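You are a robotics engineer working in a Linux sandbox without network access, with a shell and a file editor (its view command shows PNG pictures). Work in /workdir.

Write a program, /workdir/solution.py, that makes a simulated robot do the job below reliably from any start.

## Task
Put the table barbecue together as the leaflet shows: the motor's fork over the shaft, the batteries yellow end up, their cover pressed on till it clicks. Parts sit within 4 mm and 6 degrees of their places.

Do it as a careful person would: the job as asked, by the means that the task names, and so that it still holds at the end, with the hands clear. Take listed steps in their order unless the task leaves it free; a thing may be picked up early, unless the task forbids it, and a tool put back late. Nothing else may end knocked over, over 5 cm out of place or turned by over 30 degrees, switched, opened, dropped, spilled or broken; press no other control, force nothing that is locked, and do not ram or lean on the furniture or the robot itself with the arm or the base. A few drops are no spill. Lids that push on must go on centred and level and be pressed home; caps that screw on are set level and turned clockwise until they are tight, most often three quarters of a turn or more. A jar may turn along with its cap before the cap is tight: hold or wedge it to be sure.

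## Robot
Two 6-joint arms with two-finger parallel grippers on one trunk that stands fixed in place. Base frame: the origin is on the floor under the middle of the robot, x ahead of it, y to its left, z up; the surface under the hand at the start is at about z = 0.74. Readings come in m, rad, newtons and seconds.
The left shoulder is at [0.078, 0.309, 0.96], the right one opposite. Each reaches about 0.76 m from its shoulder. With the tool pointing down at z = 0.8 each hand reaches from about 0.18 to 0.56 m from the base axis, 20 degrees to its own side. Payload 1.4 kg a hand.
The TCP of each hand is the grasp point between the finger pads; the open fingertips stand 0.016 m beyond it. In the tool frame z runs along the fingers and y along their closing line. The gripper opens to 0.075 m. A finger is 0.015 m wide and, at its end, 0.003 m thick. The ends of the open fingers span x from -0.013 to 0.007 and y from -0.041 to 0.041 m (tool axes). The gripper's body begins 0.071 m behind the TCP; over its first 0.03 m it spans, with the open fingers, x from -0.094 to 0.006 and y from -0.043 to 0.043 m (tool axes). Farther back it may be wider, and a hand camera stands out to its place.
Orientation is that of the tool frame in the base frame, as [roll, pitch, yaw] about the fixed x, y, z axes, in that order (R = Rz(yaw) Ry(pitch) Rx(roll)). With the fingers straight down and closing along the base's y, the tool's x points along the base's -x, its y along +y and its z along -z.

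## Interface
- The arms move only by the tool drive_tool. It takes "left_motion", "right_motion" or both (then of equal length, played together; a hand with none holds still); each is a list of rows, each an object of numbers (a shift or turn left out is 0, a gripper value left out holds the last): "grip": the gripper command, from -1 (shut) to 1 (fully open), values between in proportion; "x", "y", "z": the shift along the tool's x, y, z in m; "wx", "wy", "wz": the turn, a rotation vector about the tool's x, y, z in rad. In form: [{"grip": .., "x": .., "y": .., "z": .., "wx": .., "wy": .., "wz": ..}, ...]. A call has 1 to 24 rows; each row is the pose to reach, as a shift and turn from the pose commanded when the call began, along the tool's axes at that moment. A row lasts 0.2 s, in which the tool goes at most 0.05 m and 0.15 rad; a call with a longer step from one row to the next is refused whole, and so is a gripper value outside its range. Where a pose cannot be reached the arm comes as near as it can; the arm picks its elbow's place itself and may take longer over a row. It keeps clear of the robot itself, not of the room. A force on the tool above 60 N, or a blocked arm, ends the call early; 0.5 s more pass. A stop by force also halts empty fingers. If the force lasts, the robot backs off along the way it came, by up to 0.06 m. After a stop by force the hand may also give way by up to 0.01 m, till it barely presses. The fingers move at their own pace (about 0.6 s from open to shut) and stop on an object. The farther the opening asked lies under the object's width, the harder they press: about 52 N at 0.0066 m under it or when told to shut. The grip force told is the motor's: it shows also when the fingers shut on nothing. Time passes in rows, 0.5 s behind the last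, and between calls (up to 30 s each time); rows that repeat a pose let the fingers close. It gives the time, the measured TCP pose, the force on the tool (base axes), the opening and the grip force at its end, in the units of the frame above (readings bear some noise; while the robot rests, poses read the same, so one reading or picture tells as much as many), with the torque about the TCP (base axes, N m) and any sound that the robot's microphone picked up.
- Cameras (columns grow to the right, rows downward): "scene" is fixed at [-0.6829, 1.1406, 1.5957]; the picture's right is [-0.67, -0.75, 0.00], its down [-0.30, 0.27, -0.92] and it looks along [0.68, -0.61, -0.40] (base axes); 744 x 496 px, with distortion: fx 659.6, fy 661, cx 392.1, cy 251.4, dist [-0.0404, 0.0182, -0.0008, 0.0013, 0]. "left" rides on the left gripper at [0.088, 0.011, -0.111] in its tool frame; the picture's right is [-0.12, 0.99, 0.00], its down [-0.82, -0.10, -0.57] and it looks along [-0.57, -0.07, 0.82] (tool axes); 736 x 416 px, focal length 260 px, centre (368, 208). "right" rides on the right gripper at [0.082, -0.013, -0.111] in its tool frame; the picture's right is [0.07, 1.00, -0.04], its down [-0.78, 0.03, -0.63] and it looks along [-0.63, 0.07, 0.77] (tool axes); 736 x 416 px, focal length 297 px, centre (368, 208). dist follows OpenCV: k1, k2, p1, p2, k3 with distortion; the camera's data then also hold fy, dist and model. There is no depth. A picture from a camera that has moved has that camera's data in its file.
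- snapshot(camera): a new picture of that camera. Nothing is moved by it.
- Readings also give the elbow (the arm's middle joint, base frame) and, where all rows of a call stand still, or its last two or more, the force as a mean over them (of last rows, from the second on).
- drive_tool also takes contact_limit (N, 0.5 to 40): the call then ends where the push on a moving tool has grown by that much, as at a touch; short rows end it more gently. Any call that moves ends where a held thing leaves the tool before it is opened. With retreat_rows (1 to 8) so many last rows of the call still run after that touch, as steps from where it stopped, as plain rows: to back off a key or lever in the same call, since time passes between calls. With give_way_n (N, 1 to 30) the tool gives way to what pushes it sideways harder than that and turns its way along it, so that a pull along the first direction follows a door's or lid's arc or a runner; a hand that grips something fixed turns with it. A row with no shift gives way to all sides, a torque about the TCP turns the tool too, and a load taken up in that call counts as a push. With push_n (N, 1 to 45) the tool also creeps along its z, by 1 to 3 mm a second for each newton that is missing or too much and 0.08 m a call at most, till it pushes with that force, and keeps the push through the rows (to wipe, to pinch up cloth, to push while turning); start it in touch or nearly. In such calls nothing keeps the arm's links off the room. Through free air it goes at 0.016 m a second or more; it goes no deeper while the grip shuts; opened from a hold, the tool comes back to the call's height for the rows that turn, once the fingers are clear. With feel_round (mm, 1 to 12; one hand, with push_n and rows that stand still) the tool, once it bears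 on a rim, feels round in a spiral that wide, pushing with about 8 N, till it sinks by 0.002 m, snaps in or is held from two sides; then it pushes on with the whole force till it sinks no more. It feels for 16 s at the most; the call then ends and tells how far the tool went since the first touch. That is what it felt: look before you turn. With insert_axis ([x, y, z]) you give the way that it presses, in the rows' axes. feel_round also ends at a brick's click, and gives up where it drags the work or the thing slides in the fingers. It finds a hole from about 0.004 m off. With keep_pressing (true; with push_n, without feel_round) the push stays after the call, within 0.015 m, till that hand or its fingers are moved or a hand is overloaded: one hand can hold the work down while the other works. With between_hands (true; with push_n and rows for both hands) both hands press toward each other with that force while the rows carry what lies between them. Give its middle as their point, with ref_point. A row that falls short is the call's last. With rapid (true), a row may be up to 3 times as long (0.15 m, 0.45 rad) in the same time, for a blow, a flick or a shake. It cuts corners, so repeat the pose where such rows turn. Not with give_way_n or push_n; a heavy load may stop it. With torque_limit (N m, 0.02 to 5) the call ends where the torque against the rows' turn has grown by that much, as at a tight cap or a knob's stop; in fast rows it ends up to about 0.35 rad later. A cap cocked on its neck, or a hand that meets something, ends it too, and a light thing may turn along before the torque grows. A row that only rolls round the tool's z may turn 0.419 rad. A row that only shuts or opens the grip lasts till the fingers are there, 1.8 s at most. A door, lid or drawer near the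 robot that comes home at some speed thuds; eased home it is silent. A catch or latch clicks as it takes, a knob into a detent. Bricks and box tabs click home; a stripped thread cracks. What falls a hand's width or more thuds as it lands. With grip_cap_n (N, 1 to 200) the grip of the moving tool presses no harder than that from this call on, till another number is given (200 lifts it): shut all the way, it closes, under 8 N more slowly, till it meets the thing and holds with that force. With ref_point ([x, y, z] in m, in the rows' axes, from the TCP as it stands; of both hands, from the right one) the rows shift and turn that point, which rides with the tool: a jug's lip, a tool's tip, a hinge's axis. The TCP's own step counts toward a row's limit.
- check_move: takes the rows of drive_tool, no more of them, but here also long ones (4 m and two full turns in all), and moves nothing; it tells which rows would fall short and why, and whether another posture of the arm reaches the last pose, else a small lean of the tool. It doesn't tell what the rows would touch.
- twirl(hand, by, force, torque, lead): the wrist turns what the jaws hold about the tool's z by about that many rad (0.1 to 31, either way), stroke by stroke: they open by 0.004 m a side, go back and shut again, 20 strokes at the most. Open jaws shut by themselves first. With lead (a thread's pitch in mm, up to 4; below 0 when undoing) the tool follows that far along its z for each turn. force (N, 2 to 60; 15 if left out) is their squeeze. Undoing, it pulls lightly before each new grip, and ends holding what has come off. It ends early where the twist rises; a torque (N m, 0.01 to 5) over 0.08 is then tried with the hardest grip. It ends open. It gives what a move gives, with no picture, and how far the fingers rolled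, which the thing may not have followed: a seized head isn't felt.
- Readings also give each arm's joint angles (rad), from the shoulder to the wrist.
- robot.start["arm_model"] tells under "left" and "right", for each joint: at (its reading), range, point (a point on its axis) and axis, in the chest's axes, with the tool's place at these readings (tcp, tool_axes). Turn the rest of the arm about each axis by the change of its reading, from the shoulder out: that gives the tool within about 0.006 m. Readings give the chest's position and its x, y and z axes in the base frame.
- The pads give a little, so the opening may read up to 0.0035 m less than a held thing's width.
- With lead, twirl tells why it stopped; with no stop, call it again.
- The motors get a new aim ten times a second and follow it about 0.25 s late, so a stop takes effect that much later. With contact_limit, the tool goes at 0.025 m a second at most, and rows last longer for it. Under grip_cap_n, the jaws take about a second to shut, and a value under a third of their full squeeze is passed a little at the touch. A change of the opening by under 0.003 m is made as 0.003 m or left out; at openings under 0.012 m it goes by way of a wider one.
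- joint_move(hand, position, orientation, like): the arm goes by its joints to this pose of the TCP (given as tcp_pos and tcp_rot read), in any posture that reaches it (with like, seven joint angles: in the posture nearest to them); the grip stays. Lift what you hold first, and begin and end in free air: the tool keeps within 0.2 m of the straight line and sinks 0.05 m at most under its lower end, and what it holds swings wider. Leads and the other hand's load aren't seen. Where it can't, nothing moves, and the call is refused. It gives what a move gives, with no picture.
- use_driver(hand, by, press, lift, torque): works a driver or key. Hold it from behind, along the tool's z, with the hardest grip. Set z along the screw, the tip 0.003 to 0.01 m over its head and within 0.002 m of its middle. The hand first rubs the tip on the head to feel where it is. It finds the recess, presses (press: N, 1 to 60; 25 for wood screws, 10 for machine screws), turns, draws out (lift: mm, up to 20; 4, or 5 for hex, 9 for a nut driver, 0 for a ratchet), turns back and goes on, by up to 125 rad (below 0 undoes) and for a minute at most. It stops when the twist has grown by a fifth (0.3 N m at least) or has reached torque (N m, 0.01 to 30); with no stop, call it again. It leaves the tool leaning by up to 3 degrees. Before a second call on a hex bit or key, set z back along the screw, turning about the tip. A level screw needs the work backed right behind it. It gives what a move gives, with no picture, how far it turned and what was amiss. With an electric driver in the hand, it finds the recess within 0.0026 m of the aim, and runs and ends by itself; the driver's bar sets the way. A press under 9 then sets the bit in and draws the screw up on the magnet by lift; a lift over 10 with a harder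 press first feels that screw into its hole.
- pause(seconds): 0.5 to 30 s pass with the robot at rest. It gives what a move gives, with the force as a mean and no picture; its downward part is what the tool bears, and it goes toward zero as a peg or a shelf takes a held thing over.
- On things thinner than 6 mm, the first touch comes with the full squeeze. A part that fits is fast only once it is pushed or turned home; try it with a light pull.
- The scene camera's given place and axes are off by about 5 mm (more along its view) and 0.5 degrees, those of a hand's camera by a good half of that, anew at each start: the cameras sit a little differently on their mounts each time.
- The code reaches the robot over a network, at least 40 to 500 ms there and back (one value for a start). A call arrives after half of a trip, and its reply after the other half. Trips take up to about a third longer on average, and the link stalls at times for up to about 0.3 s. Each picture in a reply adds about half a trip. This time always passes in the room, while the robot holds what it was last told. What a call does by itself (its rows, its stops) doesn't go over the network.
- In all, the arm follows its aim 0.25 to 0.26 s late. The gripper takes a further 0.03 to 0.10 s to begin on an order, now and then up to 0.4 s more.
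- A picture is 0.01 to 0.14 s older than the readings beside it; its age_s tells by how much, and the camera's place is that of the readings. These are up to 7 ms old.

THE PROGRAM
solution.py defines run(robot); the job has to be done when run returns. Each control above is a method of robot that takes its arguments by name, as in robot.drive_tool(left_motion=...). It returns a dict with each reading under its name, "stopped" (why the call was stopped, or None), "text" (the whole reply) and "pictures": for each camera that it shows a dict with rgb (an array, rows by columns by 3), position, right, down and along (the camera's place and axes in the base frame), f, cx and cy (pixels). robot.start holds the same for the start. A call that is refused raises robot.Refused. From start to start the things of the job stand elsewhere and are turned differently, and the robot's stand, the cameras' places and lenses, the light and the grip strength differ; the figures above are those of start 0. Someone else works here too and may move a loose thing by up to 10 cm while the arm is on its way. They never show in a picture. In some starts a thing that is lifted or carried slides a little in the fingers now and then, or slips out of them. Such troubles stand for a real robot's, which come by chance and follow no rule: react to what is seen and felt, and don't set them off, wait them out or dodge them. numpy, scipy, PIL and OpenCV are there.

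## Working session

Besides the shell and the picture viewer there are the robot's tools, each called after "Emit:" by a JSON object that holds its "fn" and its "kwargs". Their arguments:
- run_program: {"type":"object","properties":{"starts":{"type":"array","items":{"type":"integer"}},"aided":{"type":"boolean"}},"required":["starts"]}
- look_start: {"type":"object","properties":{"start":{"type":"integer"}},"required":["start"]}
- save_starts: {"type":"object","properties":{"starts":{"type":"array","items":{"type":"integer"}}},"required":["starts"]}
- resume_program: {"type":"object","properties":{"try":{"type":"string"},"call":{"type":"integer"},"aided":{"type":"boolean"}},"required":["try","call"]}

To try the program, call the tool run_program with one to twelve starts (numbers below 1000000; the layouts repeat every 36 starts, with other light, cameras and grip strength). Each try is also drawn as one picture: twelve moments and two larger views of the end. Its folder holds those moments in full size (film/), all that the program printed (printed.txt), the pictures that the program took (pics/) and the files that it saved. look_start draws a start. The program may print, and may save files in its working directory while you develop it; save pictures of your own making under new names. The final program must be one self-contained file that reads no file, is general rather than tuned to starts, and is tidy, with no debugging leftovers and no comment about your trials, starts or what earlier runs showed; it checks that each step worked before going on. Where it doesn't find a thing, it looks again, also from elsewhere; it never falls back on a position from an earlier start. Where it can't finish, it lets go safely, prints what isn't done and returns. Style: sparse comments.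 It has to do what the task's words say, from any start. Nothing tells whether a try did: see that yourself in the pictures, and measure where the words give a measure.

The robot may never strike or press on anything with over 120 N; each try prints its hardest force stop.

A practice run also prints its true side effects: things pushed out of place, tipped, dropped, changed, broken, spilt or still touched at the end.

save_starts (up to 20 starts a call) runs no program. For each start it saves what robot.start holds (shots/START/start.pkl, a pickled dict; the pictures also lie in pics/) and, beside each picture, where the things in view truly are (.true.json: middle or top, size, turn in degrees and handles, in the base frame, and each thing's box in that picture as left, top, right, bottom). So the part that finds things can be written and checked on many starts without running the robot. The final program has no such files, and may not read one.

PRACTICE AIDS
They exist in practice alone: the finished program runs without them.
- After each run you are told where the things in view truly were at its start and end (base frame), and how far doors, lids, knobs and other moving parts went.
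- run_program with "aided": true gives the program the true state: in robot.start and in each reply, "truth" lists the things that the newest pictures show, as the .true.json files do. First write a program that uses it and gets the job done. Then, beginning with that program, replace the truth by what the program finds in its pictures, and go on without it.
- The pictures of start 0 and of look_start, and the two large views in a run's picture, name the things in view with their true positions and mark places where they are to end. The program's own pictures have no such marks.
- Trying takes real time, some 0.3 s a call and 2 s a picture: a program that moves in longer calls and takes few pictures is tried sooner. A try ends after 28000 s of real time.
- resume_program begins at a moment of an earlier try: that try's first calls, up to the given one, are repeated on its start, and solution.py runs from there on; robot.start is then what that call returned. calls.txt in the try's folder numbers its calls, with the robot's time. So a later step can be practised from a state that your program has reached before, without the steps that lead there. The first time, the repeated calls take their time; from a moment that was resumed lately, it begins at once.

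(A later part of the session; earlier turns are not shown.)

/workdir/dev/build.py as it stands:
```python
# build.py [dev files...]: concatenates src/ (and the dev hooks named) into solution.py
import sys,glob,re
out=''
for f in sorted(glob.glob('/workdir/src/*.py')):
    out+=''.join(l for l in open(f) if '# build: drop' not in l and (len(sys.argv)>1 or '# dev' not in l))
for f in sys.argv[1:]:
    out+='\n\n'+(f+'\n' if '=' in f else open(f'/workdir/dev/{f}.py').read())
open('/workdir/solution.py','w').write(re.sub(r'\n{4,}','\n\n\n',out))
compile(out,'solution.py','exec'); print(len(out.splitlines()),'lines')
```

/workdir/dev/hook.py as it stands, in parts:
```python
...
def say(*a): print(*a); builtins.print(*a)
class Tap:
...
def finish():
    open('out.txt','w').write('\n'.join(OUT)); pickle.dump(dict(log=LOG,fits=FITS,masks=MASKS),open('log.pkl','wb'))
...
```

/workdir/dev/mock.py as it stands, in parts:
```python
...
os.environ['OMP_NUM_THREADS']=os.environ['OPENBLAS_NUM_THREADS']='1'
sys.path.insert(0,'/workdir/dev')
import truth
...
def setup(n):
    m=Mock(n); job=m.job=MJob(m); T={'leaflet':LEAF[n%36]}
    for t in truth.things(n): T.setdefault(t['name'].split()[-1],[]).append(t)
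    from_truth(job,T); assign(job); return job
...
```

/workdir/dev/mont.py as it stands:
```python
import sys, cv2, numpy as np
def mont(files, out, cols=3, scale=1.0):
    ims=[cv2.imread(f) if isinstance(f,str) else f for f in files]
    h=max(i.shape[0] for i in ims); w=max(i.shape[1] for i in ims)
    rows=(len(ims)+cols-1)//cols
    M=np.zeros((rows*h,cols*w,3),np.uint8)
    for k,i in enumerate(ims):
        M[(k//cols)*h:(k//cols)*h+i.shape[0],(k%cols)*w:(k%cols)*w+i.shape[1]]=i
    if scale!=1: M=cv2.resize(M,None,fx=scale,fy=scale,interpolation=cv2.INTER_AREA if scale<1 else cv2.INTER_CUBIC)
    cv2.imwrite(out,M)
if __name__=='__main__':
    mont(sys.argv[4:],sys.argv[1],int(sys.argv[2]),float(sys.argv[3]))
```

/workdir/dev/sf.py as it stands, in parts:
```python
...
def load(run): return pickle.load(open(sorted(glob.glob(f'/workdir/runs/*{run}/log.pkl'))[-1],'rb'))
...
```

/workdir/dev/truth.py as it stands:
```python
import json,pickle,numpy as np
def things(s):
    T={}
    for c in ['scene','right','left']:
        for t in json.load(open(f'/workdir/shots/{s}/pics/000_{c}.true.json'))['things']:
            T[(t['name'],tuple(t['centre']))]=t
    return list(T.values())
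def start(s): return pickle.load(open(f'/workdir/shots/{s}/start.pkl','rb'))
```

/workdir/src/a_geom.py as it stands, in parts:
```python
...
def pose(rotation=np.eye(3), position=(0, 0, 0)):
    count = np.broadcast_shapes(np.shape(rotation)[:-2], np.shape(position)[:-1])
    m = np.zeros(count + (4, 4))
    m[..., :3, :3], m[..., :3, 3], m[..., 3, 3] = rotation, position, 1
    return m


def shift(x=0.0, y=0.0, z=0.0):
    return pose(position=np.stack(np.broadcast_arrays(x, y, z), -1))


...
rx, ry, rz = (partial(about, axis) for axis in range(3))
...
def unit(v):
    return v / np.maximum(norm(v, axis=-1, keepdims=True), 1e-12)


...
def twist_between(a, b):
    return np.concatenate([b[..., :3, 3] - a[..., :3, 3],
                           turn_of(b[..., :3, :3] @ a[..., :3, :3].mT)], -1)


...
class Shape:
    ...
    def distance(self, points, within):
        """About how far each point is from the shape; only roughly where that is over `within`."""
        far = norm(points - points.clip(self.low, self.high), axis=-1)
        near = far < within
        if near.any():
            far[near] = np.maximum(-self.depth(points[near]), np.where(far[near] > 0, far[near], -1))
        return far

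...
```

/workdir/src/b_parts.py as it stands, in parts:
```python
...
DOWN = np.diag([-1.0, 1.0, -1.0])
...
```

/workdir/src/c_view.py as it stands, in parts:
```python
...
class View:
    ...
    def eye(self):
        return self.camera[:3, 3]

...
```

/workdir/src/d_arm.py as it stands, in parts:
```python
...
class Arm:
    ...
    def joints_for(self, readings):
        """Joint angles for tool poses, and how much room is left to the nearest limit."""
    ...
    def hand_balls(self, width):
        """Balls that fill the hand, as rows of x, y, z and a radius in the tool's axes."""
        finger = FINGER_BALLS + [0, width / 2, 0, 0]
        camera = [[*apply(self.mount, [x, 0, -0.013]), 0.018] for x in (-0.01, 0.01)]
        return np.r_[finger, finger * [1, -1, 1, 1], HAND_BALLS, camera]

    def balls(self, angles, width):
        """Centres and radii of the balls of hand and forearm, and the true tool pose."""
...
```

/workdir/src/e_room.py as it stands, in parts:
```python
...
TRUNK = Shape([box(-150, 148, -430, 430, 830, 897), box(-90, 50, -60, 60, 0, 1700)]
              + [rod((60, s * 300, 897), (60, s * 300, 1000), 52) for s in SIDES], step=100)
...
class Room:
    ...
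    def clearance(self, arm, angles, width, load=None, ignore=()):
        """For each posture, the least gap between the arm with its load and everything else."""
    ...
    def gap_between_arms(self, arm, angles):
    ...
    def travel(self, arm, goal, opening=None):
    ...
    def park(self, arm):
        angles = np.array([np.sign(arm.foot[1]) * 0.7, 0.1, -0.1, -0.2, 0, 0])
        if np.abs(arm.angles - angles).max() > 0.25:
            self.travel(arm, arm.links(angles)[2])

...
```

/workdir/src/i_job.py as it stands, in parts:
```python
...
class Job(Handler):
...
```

Emit:
{"fn": "run_program", "kwargs": {"starts": [10,17], "aided": true}}

```text
start 10: the program ran to its end; ended at 309 s after 217 calls; force stops 0; side effects: none; picture: runs/012_start10/film.png
truly, at the start (base frame, m): barbecue trough middle [0.497, 0.003, 0.821], turned -104.0 degrees; charcoal grate middle [0.289, 0.079, 0.766], turned -91.0 degrees; notched spit rest middle [0.41, -0.252, 0.775], turned -5.0 degrees; notched spit rest middle [0.414, -0.209, 0.775], turned -5.0 degrees; brass worm shaft middle [0.362, -0.323, 0.76], turned 171.0 degrees; red spit motor middle [0.262, -0.109, 0.771], turned -111.0 degrees; blue battery middle [0.513, -0.457, 0.762], turned 3.0 degrees; blue battery middle [0.202, -0.246, 0.762], turned -164.0 degrees; cogged spit middle [0.369, 0.543, 0.762], turned -85.0 degrees; cogged spit middle [0.372, 0.496, 0.762], turned -85.0 degrees; cogged spit middle [0.376, 0.45, 0.762], turned -85.0 degrees; cogged spit middle [0.38, 0.402, 0.762], turned -85.0 degrees; cogged spit middle [0.384, 0.355, 0.762], turned -85.0 degrees; cogged spit middle [0.388, 0.308, 0.762], turned -85.0 degrees; red cog guard middle [0.414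, -0.392, 0.75], turned -3.0 degrees; battery cover middle [0.589, -0.293, 0.752], turned -43.0 degrees
truly, at the end (base frame, m): barbecue trough middle [0.351, 0.021, 0.821], turned -114.0 degrees; charcoal grate middle [0.344, 0.053, 0.815], turned 66.0 degrees; notched spit rest middle [0.27, 0.085, 0.856], turned 66.0 degrees; notched spit rest middle [0.41, 0.022, 0.856], turned 66.0 degrees; brass worm shaft middle [0.43, 0.015, 0.851], turned -114.0 degrees; red spit motor middle [0.366, -0.131, 0.845], turned -114.0 degrees; blue battery middle [0.378, -0.143, 0.872], turned -159.0 degrees; blue battery middle [0.202, -0.246, 0.762], turned -164.0 degrees; cogged spit middle [0.369, 0.543, 0.762], turned -85.0 degrees; cogged spit middle [0.372, 0.496, 0.762], turned -85.0 degrees; cogged spit middle [0.376, 0.45, 0.762], turned -85.0 degrees; cogged spit middle [0.38, 0.402, 0.762], turned -85.0 degrees; cogged spit middle [0.384, 0.355, 0.762], turned -85.0 degrees; cogged spit middle [0.388, 0.308, 0.762], turned -85.0 degrees; red cog guard middle [0.414, -0.392, 0.75], turned -3.0 degrees; battery cover middle [0.589, -0.293, 0.752], turned -43.0 degrees
step 0 23 31
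 cost 0.8 0.8
 take grate left 11 [ 0.  0. 46.] -15
  lowered [-0.7  0.5  1.3 -0.1  0.  -0.1]
  end [-0.8  0.9  0.5 -0.4  0.1 -0. ]
step 1 56 93
 drag left 82 9 9 [0.48 0.03] -104 [0.34 0.05] -113
step 1 71 129
 cost 0.2 0.0
 take spit rest right 34 [ 0.  0. 19.] 20
  lowered [ 1.6 -1.5  2.2 -0.1 -0.6 -0.1]
  end [ 2.1 -0.9  2.1 -1.3 -0.2 -0.2]
step 2 100 199
 cost 0.1 0.0
 take spit rest right 33 [ 0.  0. 19.] 10
  lowered [-0.2 -0.4  1.4 -0.3  0.4  0.1]
  end [ 0.3 -0.9  1.6 -0.9  0.6  0. ]
step 3 126 249
 cost 0.5 0.4
 take worm shaft right 74 [0. 0. 2.] 20
  lowered [ 0.9 -0.3  2.7 -0.1 -0.2  0.2]
  end [ 1.  -0.7  1.7 -0.1  0.1  0.2]
step 4 150 293
 cost 0.1 0.0
 take motor right 13 [ 0.  0. 50.] 10
  lowered [-0.1 -0.3  0.9 -0.2  0.1  0.1]
  end [-0.1 -0.4  1.4 -0.2  0.7  0.2]
step 5 174 333
 cost 0.0 0.0
 take battery right 22 [ 0.   0.  39.5] 0
  lowered [ 0.7 -0.2 -1.4 -0.4  0.4  0.1]
  end [ 0.5 -0.4 -2.4 -1.2  0.1  0.2]
step 6 201 384
 cost 0.0 0.0
 take battery right 52 [ 0.   0.  39.5] 0
TROUBLE the right arm was stopped 206
step 6 206 393
 cost 0.0 0.0
 take battery right 52 [ 0.   0.  39.5] 0
TROUBLE the right arm was stopped 212
step 6 212 400
 cost 0.0 0.0
 take battery right 52 [ 0.   0.  39.5] 0
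TROUBLE the right arm was stopped 218

start 17: the program ran to its end; ended at 304 s after 214 calls; force stops 0; side effects: none; picture: runs/012_start17/film.png
truly, at the start (base frame, m): barbecue trough middle [0.445, -0.087, 0.819], turned -99.0 degrees; charcoal grate middle [0.231, -0.025, 0.767], turned 87.0 degrees; notched spit rest middle [0.299, -0.325, 0.775], turned -2.0 degrees; notched spit rest middle [0.3, -0.284, 0.775], turned -2.0 degrees; brass worm shaft middle [0.306, -0.413, 0.761], turned 5.0 degrees; red spit motor middle [0.23, -0.196, 0.771], turned 28.0 degrees; blue battery middle [0.459, -0.353, 0.763], turned -156.0 degrees; blue battery middle [0.681, -0.275, 0.763], turned -67.0 degrees; cogged spit middle [0.369, 0.419, 0.762], turned -98.0 degrees; cogged spit middle [0.362, 0.373, 0.762], turned -98.0 degrees; cogged spit middle [0.356, 0.328, 0.762], turned -98.0 degrees; cogged spit middle [0.349, 0.284, 0.762], turned -98.0 degrees; cogged spit middle [0.343, 0.239, 0.762], turned -98.0 degrees; cogged spit middle [0.337, 0.194, 0.762], turned -98.0 degrees; red cog guard middle [0.433, -0.502, 0.751], turned -179.0 degrees; battery cover middle [0.714, -0.353, 0.753], turned -173.0 degrees
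truly, at the end (base frame, m): barbecue trough middle [0.358, -0.023, 0.819], turned -133.0 degrees; charcoal grate middle [0.359, 0.013, 0.814], turned 46.0 degrees; notched spit rest middle [0.306, 0.06, 0.852], turned 47.0 degrees; notched spit rest middle [0.413, -0.04, 0.852], turned 47.0 degrees; brass worm shaft middle [0.427, -0.054, 0.848], turned 47.0 degrees; red spit motor middle [0.325, -0.166, 0.842], turned -133.0 degrees; blue battery middle [0.451, -0.422, 0.763], turned -157.0 degrees; blue battery middle [0.681, -0.275, 0.763], turned -67.0 degrees; cogged spit middle [0.369, 0.419, 0.762], turned -98.0 degrees; cogged spit middle [0.362, 0.373, 0.762], turned -98.0 degrees; cogged spit middle [0.356, 0.328, 0.762], turned -98.0 degrees; cogged spit middle [0.349, 0.284, 0.762], turned -98.0 degrees; cogged spit middle [0.343, 0.239, 0.762], turned -98.0 degrees; cogged spit middle [0.337, 0.194, 0.762], turned -98.0 degrees; red cog guard middle [0.433, -0.502, 0.751], turned -179.0 degrees; battery cover middle [0.714, -0.353, 0.753], turned -173.0 degrees
step 0 23 31
 cost 0.1 0.1
 take grate right 13 [ 0.  0. 46.] 10
  lowered [-0.4  0.6  0.2 -0.   0.2 -0.1]
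  end [-0.1  0.8  0.6 -0.1  0.1 -0.2]
step 1 56 83
 drag right 92 5 5 [ 0.43 -0.06] -99 [0.36 0.01] -135
step 1 70 121
 cost 0.1 0.1
 take spit rest right 33 [ 0.  0. 19.] 10
  lowered [ 0.4 -0.2  3.  -0.4  0.  -0.2]
  end [ 0.3  0.6  2.5  0.2 -0.4  0. ]
step 2 95 181
 cost 0.1 0.0
 take spit rest right 33 [ 0.  0. 19.] 10
  lowered [ 0.3  0.1  2.   0.4 -0.1 -0.2]
  lowered [-0.2  0.2  2.1  0.5  0.2 -0.1]
  end [-0.2  0.1  2.   0.2  0.1  0.1]
step 3 131 257
 cost 0.1 0.1
 take worm shaft right 73 [0. 0. 2.] 10
  lowered [-0.1 -0.4  3.3 -0.  -5.3  0.6]
  lowered [ 1.5 -0.4  3.  -0.2 -0.6  0.1]
  end [ 1.5 -1.   3.8 -0.2 -1.5 -0.5]
step 4 166 326
 cost 0.4 0.0
 take motor right 32 [ 0.  0. 58.] 0
  lowered [ 0.1 -0.4  0.4  0.  -0.2  0.2]
  end [-0.  -0.2  0.4 -0.4  0.5  0.1]
step 5 191 375
 cost 0.0 0.0
 take battery right 42 [ 0.   0.  39.5] 0
TROUBLE the battery is not where it should be 197
step 5 201 392
 cost 0.0 0.0
 take battery right 42 [ 0.   0.  39.5] 0
TROUBLE the battery is not where it should be 204
step 5 208 403
 cost 0.0 0.0
 take battery right 42 [ 0.   0.  39.5] 0
TROUBLE the battery is not where it should be 211
```

```bash
cd /workdir && cat /tmp/mock.txt | sed 's/\(spL[0-9]* \)\{5\}/5x/'; grep -n '!!' runs/012_start10/out.txt | head; sed -n '/^step 4/,/^step 6/p' runs/012_start10/out.txt | cut -c1-150
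```

```text
0 15s grR47 [trR47 0.46,-0.01,-173] [trL10 0.43,-0.01,-173] reR10 reR30 shR8 moR30 baR0 baR0 coR40 5xspL40 guR10
1 12s grR30 [trR10 0.41,-0.02,-164] reR10 reR20 shR8 moR0 baR20 baR54 coR40 5xspL30 guR10
2 11s grR40 [trL0 0.35,0.06,-180] reR10 reR40 shR8 moL0 baR0 baL0 coR30 5xspL10 guR0
3 0s FAIL no hand can bring the grate to its seat
4 21s grR54 [trR47 0.66,-0.09,-81] [trR40 0.65,-0.00,-126] [trL47 0.40,0.03,-162] reR10 reR30 shR13 moR0 baR0 baR40 FAIL no hand can bring the battery cover to its seat
5 16s grL40 (moR10) [trL15 0.42,-0.00,-150] reR20 reR20 shR13 moR10 baR0 baR47 coR30 5xspL20 guR20
6 10s grL40 [trL20 0.43,0.06,-166] reR20 reR40 shR13 moR40 baR0 baR40 FAIL no hand can bring the battery cover to its seat
7 14s grR30 [trR20 0.43,-0.03,-174] reR10 reR30 shR8 moR0 baR60 (baR60) baR0 coR20 5xspL40 guR10
8 12s grL40 [trR20 0.43,0.03,-159] reR20 reR30 shR13 moR0 baR47 baR47 coR20 5xspL30 guR20
9 14s grR20 [trR0 0.39,-0.04,-131] reR10 reR10 shR13 moR10 baR0 baR0 coR30 5xspL10 guR20
10 12s grR40 [trL0 0.34,0.05,-113] reR20 reR10 shR21 moR10 baR0 baR0 coR20 5xspL0 guR20
11 11s grR30 [trR10 0.40,-0.04,-101] reR20 reR0 shR20 moR20 baR30 baR47 coR30 5xspL0 guR30
12 9s grR40 REACH-0.00 [trR30 0.41,-0.02,-170] reR10 FAIL the right arm finds no free way
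13 14s [trR60 0.58,0.04,-48] grL40 [trL30 0.42,0.01,-165] reR10 reR30 shR13 moR30 baR30 baR0 FAIL no hand can bring the battery cover to its seat
14 11s grR20 [trR0 0.35,-0.05,-94] reR10 reR0 shR21 moR10 baR20 baR30 FAIL no hand can bring the battery cover to its seat
15 12s grR30 [trR0 0.38,-0.07,-103] reR10 reR0 shR21 moR20 baR47 baR10 FAIL no hand can bring the battery cover to its seat
16 1s grR40 FAIL the right arm finds no free way
17 11s grR10 [trR0 0.36,0.01,-135] reR10 reR10 shR13 moR0 baR0 baR40 FAIL no hand can bring the battery cover to its seat
18 17s grL40 (moL0) [trL10 0.49,0.15,-133] [trL0 0.48,0.06,-160] FAIL no hand can bring the spit rest to its seat
19 12s grR30 [trR10 0.34,0.00,-102] reR10 reR0 shR21 (moL10) moR0 baR0 baR40 coR47 5xspL0 guR20
20 11s grR0 [trR0 0.34,-0.16,-95] reR0 reR0 shR13 moR0 FAIL no hand can bring the battery to its seat
21 11s grL30 [trL20 0.36,0.05,-173] reR10 reR30 shR8 moR10 baR40 baR20 coR40 5xspL10 FAIL no hand can bring the cog guard to its seat
22 11s grR10 [trR0 0.36,-0.06,-138] reR10 reR10 shR13 moR0 baR30 baL54 (coR47) coR0 5xspL10 guR10
23 12s grL30 [trL10 0.37,0.04,-173] reR10 reR30 shR8 moR0 baR54 baR30 coR0 5xspL10 guR0
24 1s grL0 FAIL the left arm finds no free way
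25 12s grL20 [trL0 0.36,0.06,-128] reR10 reR10 shR13 moR10 baR47 baR40 coR30 5xspL0 guR40
26 1s grR0 FAIL the right arm finds no free way
27 12s grL10 [trL0 0.37,0.13,173] reR20 reL47 shR8 (moL0) moR0 baR0 baL30 FAIL no hand can bring the battery cover to its seat
28 13s grR30 [trR20 0.45,-0.01,-166] reR20 reR30 shR13 moR20 baR0 baR0 coR30 5xspL40 guR20
29 11s grL47 [trR30 0.44,0.05,-169] reR20 reR40 shR13 moR0 baR40 FAIL no hand can bring the battery to its seat
30 1s grR30 FAIL the right arm finds no free way
31 22s grR30 [trR30 0.54,-0.15,-106] [trR20 0.43,-0.04,-160] reR10 reR20 shR13 moR0 baR60 baR0 (coR47) coR0 5xspL30 guR10
32 21s grL54 [trL40 0.62,0.02,-90] [trL30 0.37,0.02,-171] reR10 reR20 shR8 (moR40) moR0 baR20 baR0 FAIL no hand can bring the battery cover to its seat
33 16s grR30 [trR0 0.37,-0.06,-112] reR10 reR0 shR21 moR10 baR0 baR47 coR47 5xspL10 guR47
34 11s grR30 [trR10 0.38,-0.01,174] reR0 FAIL the right arm finds no free way
35 34s grR60 (baR30) [trR47 0.65,-0.10,-84] [trR40 0.65,-0.05,-138] [trL47 0.69,-0.01,-174] [trL60 0.40,0.01,-156] reR10 reR20 shR13 moR15 FAIL the right arm finds no free way
348:   !! 205 drive_tool {'right hand out of reach, approached as far as the arm can': "row 6 (row 6: the arm would meet the robot's body; short by 0.005 m and 0.0 rad)"}
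355:   !! 211 drive_tool {'right hand out of reach, approached as far as the arm can': "row 6 (row 6: the arm would meet the robot's body; short by 0.006 m and 0.0 rad)"}
362:   !! 217 drive_tool {'right hand out of reach, approached as far as the arm can': "row 6 (row 6: the arm would meet the robot's body; short by 0.006 m and 0.0 rad)"}
step 4 150 293
 cost 0.1 0.0
 take motor right 13 [ 0.  0. 50.] 10
     fit 196 pic 151 motor 0.86/745 d [ 0.3  0.8 -0.5  0.8 -0.3 -0.1] scale 1.0228
     fit 197 pic 151 motor 0.86/745 d [ 0.3  0.8 -0.5  0.7 -0.3 -0.2] scale 1.0228
     fit 198 pic 154 motor 0.84/855 d [-0.1  0.5 -0.2  0.5 -0.3  0. ] scale 1.0230
     fit 199 pic 154 motor 0.84/855 d [-0.2  0.6 -0.2  0.6 -0.2  0.1] scale 1.0230
  width 0.0646 miss [0. 0. 0. 0. 0. 0.]
  offset [ 0.02 -0.18  0.3   0.   -0.02  0.01]
     fit 200 pic 157 motor 0.82/782 d [ 0.2 -0.  -0.9  0.5 -0.3  0.2] scale 1.0232
     fit 201 pic 157 motor 0.82/782 d [ 0.2  0.  -1.   0.5 -0.3  0.2] scale 1.0232
     fit 202 pic 160 trough 0.68/1726 d [-0.3 -0.  -0.4 -0.1 -0.  -0. ] scale 1.0231
     fit 203 pic 160 trough 0.68/1727 d [-0.3  0.  -0.4 -0.1 -0.  -0. ] scale 1.0231
     fit 204 pic 160 motor 0.83/785 d [-0.1 -0.1 -0.  -0.1  0.  -0.2] scale 1.0230
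     fit 205 pic 160 motor 0.83/782 d [-0.1 -0.1 -0.  -0.1  0.  -0.2] scale 1.0230
  over [0. 0.] [ 0.18 -0.31 24.93 -0.06  0.    0.06] miss [-0.29 -0.07  0.62  0.03  0.06  0.06] [-0.5  0.1 -0.2]
     fit 206 pic 162 trough 0.67/1727 d [ 0.1  0.  -0.3 -0.1 -0.  -0. ] scale 1.0230
     fit 207 pic 162 trough 0.67/1727 d [ 0.1  0.  -0.3 -0.1 -0.  -0. ] scale 1.0230
     fit 208 pic 162 motor 0.81/783 d [-0.1 -0.2  0.1 -0.1  0.1 -0.1] scale 1.0230
     fit 209 pic 162 motor 0.81/784 d [-0.1 -0.3  0.1 -0.1  0.1 -0.1] scale 1.0230
  over [0. 0.] [ 0.8  -0.41 19.57 -0.2  -0.21  0.05] miss [-0.41 -0.45  0.29 -0.11  0.27  0.05] [ 2.9  1.5 -0.6]
  over [0. 0.] [ 0.69 -0.1  15.96 -0.2  -0.21  0.05] miss [-0.09 -0.46 -0.33 -0.11  0.27  0.05] [ 0.2  0.5 -0.7]
  down 9 [-0.05 -0.2  -0.54 -0.05  0.13  0.15] [ 0.  -0.6 -0.5]
  down 2 [-0.01 -0.33 -0.36 -0.06  0.13  0.03] [-0.5  0.4 -0.2]
  down -1 [ 0.01 -0.64  1.55 -0.06  0.13  0.03] [0.9 1.2 6.4]
     fit 210 pic 168 trough 0.67/1925 d [-0.1 -0.1 -0.3 -0.   0.  -0.1] scale 1.0230
     fit 211 pic 168 trough 0.67/1924 d [-0.1 -0.1 -0.3 -0.   0.  -0.1] scale 1.0230
     fit 212 pic 168 motor 0.81/643 d [-0.1  0.1  0.1  0.1  0.  -0. ] scale 1.0229
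     fit 213 pic 168 motor 0.81/645 d [-0.1  0.1  0.1  0.2  0.  -0. ] scale 1.0229
  lowered [-0.1 -0.3  0.9 -0.2  0.1  0.1]
     fit 214 pic 173 trough 0.64/2121 d [-0.3  0.5  0.1 -0.1 -0.   0.1] scale 1.0229
     fit 215 pic 173 trough 0.64/2104 d [-0.4  0.6  0.1 -0.1 -0.   0.1] scale 1.0229
     fit 216 pic 173 motor 0.85/647 d [ 0.   0.   0.6  0.5 -0.3  0.1] scale 1.0229
     fit 217 pic 173 motor 0.85/647 d [ 0.   0.1  0.6  0.5 -0.4  0.1] scale 1.0229
  end [-0.1 -0.4  1.4 -0.2  0.7  0.2]
step 5 174 333
 cost 0.0 0.0
 take battery right 22 [ 0.   0.  39.5] 0
     fit 218 pic 175 battery 0.61/286 d [-0.8 -1.   0.5 -0.7 -0.2  0.1] scale 1.0229
     fit 219 pic 175 battery 0.61/287 d [-0.8 -1.2  0.7 -0.8 -0.1  1. ] scale 1.0229
     fit 220 pic 178 battery 0.64/326 d [ 0.5 -0.1  0.3  0.   0.9  0. ] scale 1.0228
     fit 221 pic 178 battery 0.63/326 d [ 0.6 -0.1  0.3 -0.   0.7 -0.1] scale 1.0228
  width 0.0243 miss [0. 0. 0. 0. 0. 0.]
  offset [-0.54 -0.11  1.24  0.14 -0.01 -0.11]
     fit 222 pic 181 battery 0.64/256 d [ 0.  -0.1 -1.7 -1.1  0.3  0.1] scale 1.0229
     fit 223 pic 181 battery 0.68/254 d [ 0.   0.2 -2.9 -1.8  0.4  0.1] scale 1.0229
     fit 224 pic 185 trough 0.65/1301 d [-1.7  2.2  1.8  0.3  0.   0.1] scale 1.0228
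     fit 225 pic 185 trough 0.65/1301 d [-1.6  2.1  1.7  0.2 -0.   0.1] scale 1.0228
     fit 226 pic 185 motor 0.76/713 d [-0.2  0.2  0.1 -0.3  0.3  0. ] scale 1.0227
     fit 227 pic 185 motor 0.76/716 d [-0.6  0.1  0.2 -0.4  0.7 -0. ] scale 1.0227
     fit 228 pic 185 battery 0.67/251 d [-0.2  0.1 -0.6  0.9  0.3  0. ] scale 1.0228
     fit 229 pic 185 battery 0.70/250 d [-0.2  0.1 -1.3  1.5  0.4  0. ] scale 1.0228
  over [0. 0.] [ 0.09 -0.42 38.47 -0.11  0.15 -0.02] miss [-0.37 -0.08 -0.19  0.18  0.04 -0.02] [-0.4 -0.1 -1. ]
     fit 230 pic 187 trough 0.62/1258 d [ 0.1 -0.   0.4  0.1  0.  -0. ] scale 1.0227
     fit 231 pic 187 trough 0.62/1247 d [ 0.1  0.   0.3  0.1  0.  -0. ] scale 1.0227
     fit 232 pic 187 motor 0.73/731 d [-0.  -0.  -0.1 -0.1  0.2 -0. ] scale 1.0227
     fit 233 pic 187 motor 0.75/773 d [-0.4 -0.1 -0.2 -0.1  0.6 -0.1] scale 1.0227
     fit 234 pic 187 battery 0.72/251 d [-0.1  0.1 -0.4  0.5  0.3  0. ] scale 1.0227
     fit 235 pic 187 battery 0.73/250 d [-0.1 -0.1 -0.8  0.8  0.4  0. ] scale 1.0227
  over [0. 0.] [ 0.36 -0.1  33.49 -0.17 -0.03  0.09] miss [-0.09 -0.32 -0.14  0.04  0.17  0.09] [-0.1 -0.2 -0.7]
  over [0. 0.] [-0.29  0.18 30.81 -0.08  0.02  0.09] miss [0.33 0.14 0.17 0.06 0.06 0.09] [-0.4 -0.3  0.8]
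  down 24 [0.2  0.06 0.57 0.05 0.12 0.09] [ 1.   0.4 -0.1]
  down 17 [0.26 0.09 0.38 0.05 0.13 0.09] [-1.9 -1.9 -1.6]
  down 10 [-0.27 -0.19 -0.01  0.05  0.13  0.09] [2.4 0.8 0.3]
  down 3 [ 0.19 -0.17  0.09  0.05  0.14  0.09] [-1.6 -0.2  0.9]
  down -1 [-0.28 -0.4  -0.76 -0.01  0.25  0.09] [-3.5 -2.2 -0.9]
     fit 236 pic 195 trough 0.65/1381 d [-0.1 -0.2 -0.   0.1  0.2  0. ] scale 1.0227
     fit 237 pic 195 trough 0.65/1381 d [-0.1 -0.2 -0.   0.1  0.2  0. ] scale 1.0227
     fit 238 pic 195 motor 0.72/819 d [ 0.2 -0.1 -0.2 -0.2 -0.  -0.1] scale 1.0227
     fit 239 pic 195 motor 0.73/815 d [ 0.3 -0.4 -0.4 -0.4 -0.1 -0. ] scale 1.0227
     fit 240 pic 195 battery 0.88/144 d [-0.   0.3 -0.3  0.6  0.1  0. ] scale 1.0227
     fit 241 pic 195 battery 0.95/144 d [-0.1  1.3 -0.1  1.7  0.3  0. ] scale 1.0227
  lowered [ 0.7 -0.2 -1.4 -0.4  0.4  0.1]
     fit 242 pic 200 trough 0.64/1283 d [-0.1  0.3  0.3  0.1 -0.  -0.1] scale 1.0227
     fit 243 pic 200 trough 0.64/1282 d [-0.1  0.3  0.3  0.1 -0.  -0.1] scale 1.0227
     fit 244 pic 200 motor 0.73/683 d [-0.3  0.   0.1  0.   0.2  0.1] scale 1.0226
     fit 245 pic 200 motor 0.73/690 d [-0.4  0.1  0.4 -0.   0.4  0.1] scale 1.0226
     fit 246 pic 200 battery 0.66/192 d [-0.1  0.3 -1.3  0.1  1.   0.1] scale 1.0227
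     fit 247 pic 200 battery 0.71/131 d [ 0.7  0.4 -3.4  1.7  0.1  0.2] scale 1.0227
  end [ 0.5 -0.4 -2.4 -1.2  0.1  0.2]
step 6 201 384
```

```bash
cd /workdir && python dev/sf.py 012_start10 3 0 f198 f220 f222 f232 f244 f246 p173 p187 p200
```

```text
(no output)
```

View /workdir/view/a.png

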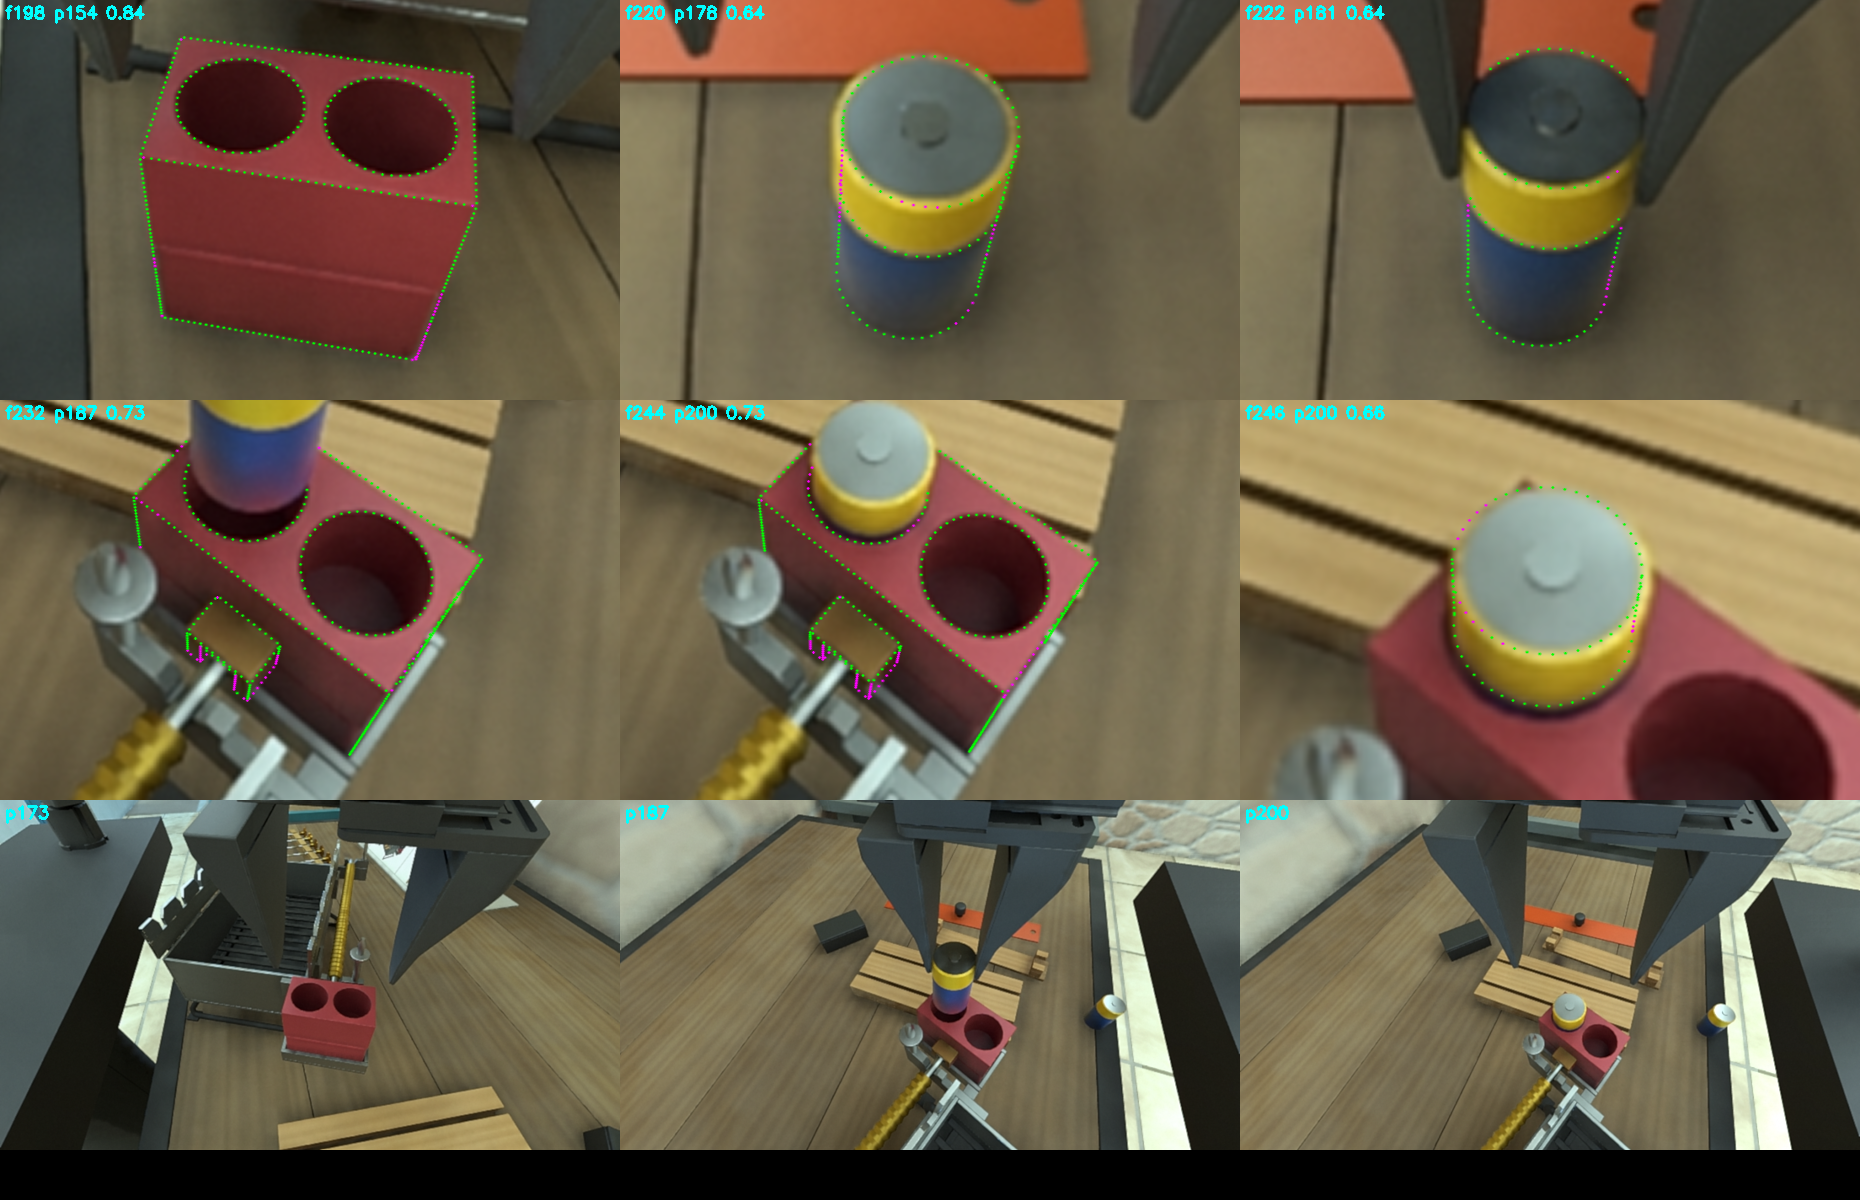

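```bash
cd /workdir && cat > dev/e3.py <<'EOF'
import re
def run(robot):
    tap=Tap(robot); job=Job(tap); rng=np.random.default_rng(1); R=[]
    try:
        arm=job.arms[1]; job.park(job.arms[0]); n=0
        while n<45:
            M=pose(rz(rng.uniform(-2,3))@ry(-rng.uniform(-.5,1))@DOWN,(rng.uniform(.25,.4),rng.uniform(-.45,.15),rng.uniform(.93,1.0)))
            a,sp=arm.joints_for(M)
            if sp<.1 or job.clearance(arm,a,.075)<.05 or job.gap_between_arms(arm,a)<.05: continue
            try: job.travel(arm,M)
            except Trouble as e: say(e); continue
            n+=1
            for _ in range(6):
                z=rng.uniform(.76,.93); G1=shift(z=z-M[2,3])@M; G2=shift(-.25,rng.uniform(-.08,.08))@G1
                rows=[dict(zip(("x","y","z","wx","wy","wz"),r)) for r in twist_between(np.eye(4),inv(arm.command)@np.array([G1,G2])).tolist()]
                r=robot.check_move(right_motion=rows); R.append((arm.command,G1,G2,r['text']))
        say(R[0][3]); say(R[7][3])
    except Exception: say(traceback.format_exc()[-700:])
    pickle.dump(R,open('probe.pkl','wb')); finish()
EOF
python dev/build.py hook e3
```

```text
1727 lines
```

Emit:
{"fn": "run_program", "kwargs": {"starts": [13], "aided": true}}

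```text
start 13: the program ran to its end; ended at 284 s after 324 calls; force stops 0; side effects: none; picture: runs/013_start13/film.png
truly, at the start (base frame, m): barbecue trough middle [0.735, -0.024, 0.827], turned -3.0 degrees; charcoal grate middle [0.346, -0.022, 0.772], turned -89.0 degrees; notched spit rest middle [0.406, -0.314, 0.781], turned 6.0 degrees; notched spit rest middle [0.402, -0.271, 0.781], turned 6.0 degrees; brass worm shaft middle [0.39, -0.415, 0.766], turned -167.0 degrees; red spit motor middle [0.378, -0.192, 0.777], turned -89.0 degrees; blue battery middle [0.603, -0.277, 0.768], turned 46.0 degrees; blue battery middle [0.506, -0.155, 0.768], turned -12.0 degrees; cogged spit middle [0.356, 0.42, 0.767], turned -82.0 degrees; cogged spit middle [0.363, 0.375, 0.767], turned -82.0 degrees; cogged spit middle [0.37, 0.327, 0.767], turned -82.0 degrees; cogged spit middle [0.377, 0.28, 0.767], turned -81.0 degrees; cogged spit middle [0.383, 0.234, 0.767], turned -82.0 degrees; cogged spit middle [0.39, 0.187, 0.767], turned -82.0 degrees; red cog guard middle [0.487, -0.549, 0.756], turned -8.0 degrees; battery cover middle [0.756, -0.29, 0.758], turned 20.0 degrees
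truly, at the end (base frame, m): barbecue trough middle [0.735, -0.024, 0.827], turned -3.0 degrees; charcoal grate middle [0.346, -0.022, 0.772], turned -89.0 degrees; notched spit rest middle [0.406, -0.314, 0.781], turned 6.0 degrees; notched spit rest middle [0.402, -0.271, 0.781], turned 6.0 degrees; brass worm shaft middle [0.39, -0.415, 0.766], turned -167.0 degrees; red spit motor middle [0.378, -0.192, 0.777], turned -89.0 degrees; blue battery middle [0.603, -0.277, 0.768], turned 46.0 degrees; blue battery middle [0.506, -0.155, 0.768], turned -12.0 degrees; cogged spit middle [0.356, 0.42, 0.767], turned -82.0 degrees; cogged spit middle [0.363, 0.375, 0.767], turned -82.0 degrees; cogged spit middle [0.37, 0.327, 0.767], turned -82.0 degrees; cogged spit middle [0.377, 0.28, 0.767], turned -81.0 degrees; cogged spit middle [0.383, 0.234, 0.767], turned -82.0 degrees; cogged spit middle [0.39, 0.187, 0.767], turned -82.0 degrees; red cog guard middle [0.487, -0.549, 0.756], turned -8.0 degrees; battery cover middle [0.756, -0.29, 0.758], turned 20.0 degrees
right hand would fall short: row 2 (row 2: the arm would meet the robot's body; short by 0.128 m and 0.0 rad; no clear posture reaches the last pose from here)
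right hand would fall short: row 2 (row 2: the arm would meet the robot's body; short by 0.065 m and 0.0 rad; no clear posture reaches the last pose from here)
```

```bash
cd /workdir && cat > /tmp/p.py <<'EOF'
import sys,re; sys.path.insert(0,'/workdir/dev')
from mock import *
print=builtins.print
R=pickle.load(open('/workdir/runs/013_start13/probe.pkl','rb')); job=setup(13); arm=job.arms[1]; rows=[]
import collections
print(collections.Counter(re.sub(r'[0-9.]+','#',r[3])[:130] for r in R).most_common(12))
for C,G1,G2,t in R:
    m=re.search(r"short: row 2 \(row 2: the arm would meet the robot's body; short by ([0-9.]+) m and 0.0 rad",t)
    if not m: continue
    d=unit(G1[:3,3]-G2[:3,3]); M=shift(*(d*float(m[1])))@G2; a,sp=arm.joints_for(M)
    c,r,_=arm.balls(a,.075); g=TRUNK.distance(c,1)-r; k=g.argmin()
    rows.append((g[k]*1000,k-len(r),*(c[k]*1000),np.degrees(np.arccos(-M[2,2])),*a))
rows=np.array(sorted(rows)); np.set_printoptions(precision=1); print(len(rows)); print(rows[::4]); print(rows[-12:]); print(arm.hand_balls(.075)[-22:]*1000)
EOF
python /tmp/p.py
```

```text
[("right hand would fall short: row # (row #: the arm would meet the robot's body; short by # m and # rad; no clear posture reaches t", 239), ('every row is in reach', 16), ('right hand would fall short: row # (row #: joint # at its end (# is at the shoulder); short by # m and # rad; no clear posture rea', 13), ("right hand would fall short: row # (row #: the arm would meet the robot's body; short by # m and # rad; another posture of the arm", 2)]
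241
[[ -80.5   -7.    14.5   -5.6 1018.2   16.3    1.7   -0.     0.8   -0.6   -0.2    1.1]
 [ -34.7   -9.   129.7 -176.1  880.3    6.4    0.3    0.     1.2   -1.2   -0.1   -1.1]
 [ -31.3   -9.   134.7 -224.1  878.2   12.8    0.    -0.1    1.2   -1.3   -0.2   -0.8]
 [ -24.2   -8.   110.5 -188.8  890.8    1.3    0.4    0.1    1.1   -1.2    0.    -0.7]
 [ -17.9   -9.   103.8 -271.3  906.2   44.4   -0.    -1.     1.3   -0.9   -0.5   -0.7]
 [ -14.1  -87.    -2.6 -123.2  884.3   49.6    1.4   -1.     1.3   -1.     0.4    0.4]
 [ -12.8   -8.   141.7 -279.7  902.2    0.3   -0.3    0.1    1.1   -1.1   -0.    -0.4]
 [ -12.2  -65.   143.9 -405.3  887.6   44.9   -1.2   -0.1    0.9   -0.6    0.8    1.9]
 [ -10.   -81.   140.1 -332.5  887.9   10.2    0.1   -0.4    1.    -0.5   -0.1    0.9]
 [  -8.3  -13.   148.  -430.7  888.4   40.    -0.9   -0.2    1.3   -1.4    0.7    1.1]
 [  -7.7   -9.   108.4 -282.2 1010.3    0.3   -0.3   -0.4    0.9   -0.5   -0.    -0.4]
 [  -6.   -62.   151.7 -247.4  894.9   52.2   -0.1   -0.5    1.2   -0.8    0.9    1.5]
 [  -5.6  -15.   177.4 -214.   906.9   55.7    0.5    0.3    1.4   -1.8   -1.    -1.4]
 [  -5.    -9.    63.     3.9  955.4   19.6    1.2    0.2    0.5   -0.6   -0.3   -1.6]
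 [  -4.6   -9.    98.1 -353.3  978.3   23.1   -1.4   -0.6    1.    -0.8   -0.2   -0.5]
 [  -3.7  -68.   147.2  -66.3  899.4   30.     1.1   -0.3    1.    -1.2   -0.2   -0.3]
 [  -3.4  -62.   146.  -436.3  888.1   44.9   -1.2    0.1    0.8   -0.6    0.8    1.9]
 [  -2.2  -89.   147.2 -319.4  895.5   10.2    0.1   -0.4    0.9   -0.4   -0.1    0.9]
 [  -1.4  -51.   148.7 -292.6  893.5    6.4    0.1   -0.5    1.    -0.5   -0.1   -0.9]
 [  -0.5   -9.   153.9 -239.5  914.5    1.3   -0.2    0.     1.1   -1.1    0.    -0.8]
 [   0.4   -9.   129.5 -311.   995.3    5.3   -0.2   -0.3    0.8   -0.7   -0.    -0.2]
 [   1.1   -9.   122.9 -265.9  947.6    0.3   -0.2   -0.2    1.    -0.9   -0.    -0.5]
 [   1.6   -9.   167.6 -321.6  908.     8.2   -0.6    0.3    0.9   -1.     0.1   -0.5]
 [   2.4  -59.   136.  -344.2  900.8    8.5   -0.3   -0.4    0.8   -0.3    0.    -0.3]
 [   3.1  -68.   157.2 -279.1  900.3   21.7    0.    -0.5    1.1   -0.6    0.4    1.3]
 [   3.3  -32.   161.  -304.4  902.2   14.8   -0.1   -0.4    1.1   -0.8   -0.2   -1.3]
 [   3.7  -32.   161.4 -388.9  909.1    5.1   -0.7   -0.2    0.9   -0.8   -0.1   -0.9]
 [   5.1   -8.   133.9 -284.4  986.5    6.9    0.4   -0.3    0.9   -0.7    0.     0.1]
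 [   5.5   -9.   129.7 -270.7  941.2    1.3    0.    -0.     1.    -0.9    0.    -0.4]
 [   5.7  -38.   159.8 -253.   903.9    6.4    0.4   -0.4    1.    -0.7   -0.1   -1.1]
 [   6.    -8.   101.8 -257.  1024.     6.9    0.6   -0.4    0.8   -0.5   -0.    -0.1]
 [   6.1  -65.   162.2 -266.3  905.2    2.4    0.4   -0.3    1.    -0.7   -0.     0.9]
 [   6.3  -32.   164.  -291.7  897.2   11.2   -0.3   -0.2    1.1   -0.8    0.2   -1.1]
 [   6.7   -9.   135.2 -282.3  944.3    1.3   -0.    -0.     1.    -0.9    0.    -0.3]
 [   6.9   -9.   135.3 -317.2  977.2    5.3   -0.3   -0.2    0.9   -0.8   -0.    -0.2]
 [   7.2   -9.   173.2 -253.7  857.5   12.8   -0.1    0.2    1.1   -1.4   -0.1   -0.7]
 [   7.4   -8.   103.9 -181.   922.4   44.4    0.7   -0.6    1.1   -0.4   -0.8   -1.6]
 [   7.6   -8.   132.4 -271.6  956.8   30.3    0.7   -0.6    1.    -0.9    0.1    0.2]
 [   8.1   -9.   174.1  -85.5  864.    51.5    0.9    0.2    0.7   -0.6   -0.9   -2. ]
 [   8.3  -32.   166.  -375.3  894.8    5.1   -0.6   -0.2    1.    -0.9   -0.1   -0.9]
 [   9.4   -8.   175.4 -215.2  830.1   30.     0.7    0.2    1.1   -1.8    0.     0.1]
 [   9.7  -59.   131.3 -393.8  908.1    1.3   -0.7   -0.4    0.8   -0.4    0.    -0.3]
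 [  10.1  -32.   167.8 -366.   909.4    8.2   -0.5   -0.1    0.9   -0.7    0.1   -0.6]
 [  10.9  -57.   152.5 -292.   909.2   14.8    0.1   -0.6    0.9   -0.3   -0.3   -1.5]
 [  11.   -87.   153.3 -306.3  909.4   33.2   -0.6   -0.5    0.9   -0.2    0.6    1.9]
 [  11.6  -62.   169.3 -318.6  901.3   10.2    0.1   -0.1    1.    -0.8   -0.1    1. ]
 [  12.5  -62.   170.2 -285.8  877.2   33.2   -0.2   -0.3    1.2   -0.9    0.6    1.4]
 [  12.7  -62.   170.4 -354.1  908.5   24.6    0.1   -0.1    1.    -0.7   -0.4    1.1]
 [  13.7  -67.   169.7  -76.1  915.7   49.6    0.7    0.     0.9   -1.2    0.8    1.1]
 [  14.2  -32.   171.9 -278.8  881.4    1.3    0.3   -0.1    1.    -0.9    0.    -0.6]
 [  15.1  -60.   173.1  -96.3  886.5   30.6    0.6    0.2    1.    -1.3    0.5    1.3]
 [  16.9   -9.   182.9 -137.4  901.1   14.8    0.3   -0.1    1.1   -0.9   -0.3   -1.7]
 [  17.9   -9.   183.9 -138.1  890.3   14.8    0.3   -0.1    1.1   -1.    -0.3   -1.7]
 [  19.3   -9.   185.3 -177.8  882.8   14.8    0.1   -0.1    1.1   -1.1   -0.3   -1.4]
 [  20.9  -62.   178.6  -78.7  837.3   46.3    0.8    0.2    1.1   -1.9    0.5    0.6]
 [  21.5  -62.   179.2 -355.8  832.1   24.6    0.     0.3    1.1   -1.2   -0.4    1.1]
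 [  22.4  -62.   180.1 -118.5  817.8   15.8    0.9    0.6    0.6   -0.9   -0.1    0.3]
 [  22.7  -62.   180.4 -238.3  801.6   52.2   -0.     0.2    1.3   -1.7    0.9    1.3]
 [  23.3  -62.   181.  -398.9  824.7   14.6   -0.2    0.2    1.2   -1.4   -0.3    1.6]
 [  23.6  -30.   181.6 -242.6  823.8   10.     0.4    0.1    1.2   -1.4    0.2   -2. ]
 [  24.   -30.   182.  -247.4  865.7   10.     0.4   -0.1    1.1   -1.1    0.2   -2. ]]
[[  23.   -33.   180.5 -433.5  827.7    4.2   -0.8    0.2    1.    -1.2   -0.1   -1. ]
 [  23.1  -30.   181.1 -292.3  861.9   10.     0.2   -0.1    1.1   -1.1    0.2   -1.8]
 [  23.2  -62.   180.9 -252.6  823.9    1.4    0.4    0.1    1.1   -1.2    0.     1. ]
 [  23.3  -62.   181.  -398.9  824.7   14.6   -0.2    0.2    1.2   -1.4   -0.3    1.6]
 [  23.4  -30.   181.4 -272.9  830.5   10.     0.3    0.1    1.2   -1.3    0.2   -1.9]
 [  23.4  -62.   181.1  -78.4  804.7   46.3    0.8    0.3    1.1   -2.1    0.5    0.6]
 [  23.5  -62.   181.2 -370.6  855.9   24.6   -0.     0.2    1.    -1.1   -0.4    1.2]
 [  23.6  -30.   181.6 -242.6  823.8   10.     0.4    0.1    1.2   -1.4    0.2   -2. ]
 [  23.7  -62.   181.4 -274.   846.8   21.7    0.1   -0.1    1.2   -1.2    0.4    1.2]
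 [  23.9  -62.   181.6  -72.5  823.6   46.3    0.8    0.2    1.1   -2.     0.5    0.6]
 [  24.   -62.   181.7 -279.   809.5   33.2   -0.1    0.     1.3   -1.5    0.6    1.3]
 [  24.   -30.   182.  -247.4  865.7   10.     0.4   -0.1    1.1   -1.1    0.2   -2. ]]
[[  -8.   -30.   -79.    18. ]
 [  -8.     0.   -79.    18. ]
 [  -8.    30.   -79.    18. ]
 [ -32.   -30.   -79.    18. ]
 [ -32.     0.   -79.    18. ]
 [ -32.    30.   -79.    18. ]
 [ -56.   -30.   -79.    18. ]
 [ -56.     0.   -79.    18. ]
 [ -56.    30.   -79.    18. ]
 [ -80.   -30.   -79.    18. ]
 [ -80.     0.   -79.    18. ]
 [ -80.    30.   -79.    18. ]
 [ -44.     0.  -115.    35. ]
 [ -44.     0.  -155.    35. ]
 [ -44.     0.  -195.    35. ]
 [ -85.     0.  -112.    22. ]
 [   5.     0.  -121.     9. ]
 [  28.     0.  -121.     9. ]
 [  50.     0.  -121.     9. ]
 [  72.     0.  -121.     9. ]
 [  85.2  -19.7 -116.6   18. ]
 [  85.8    0.3 -116.2   18. ]]
```

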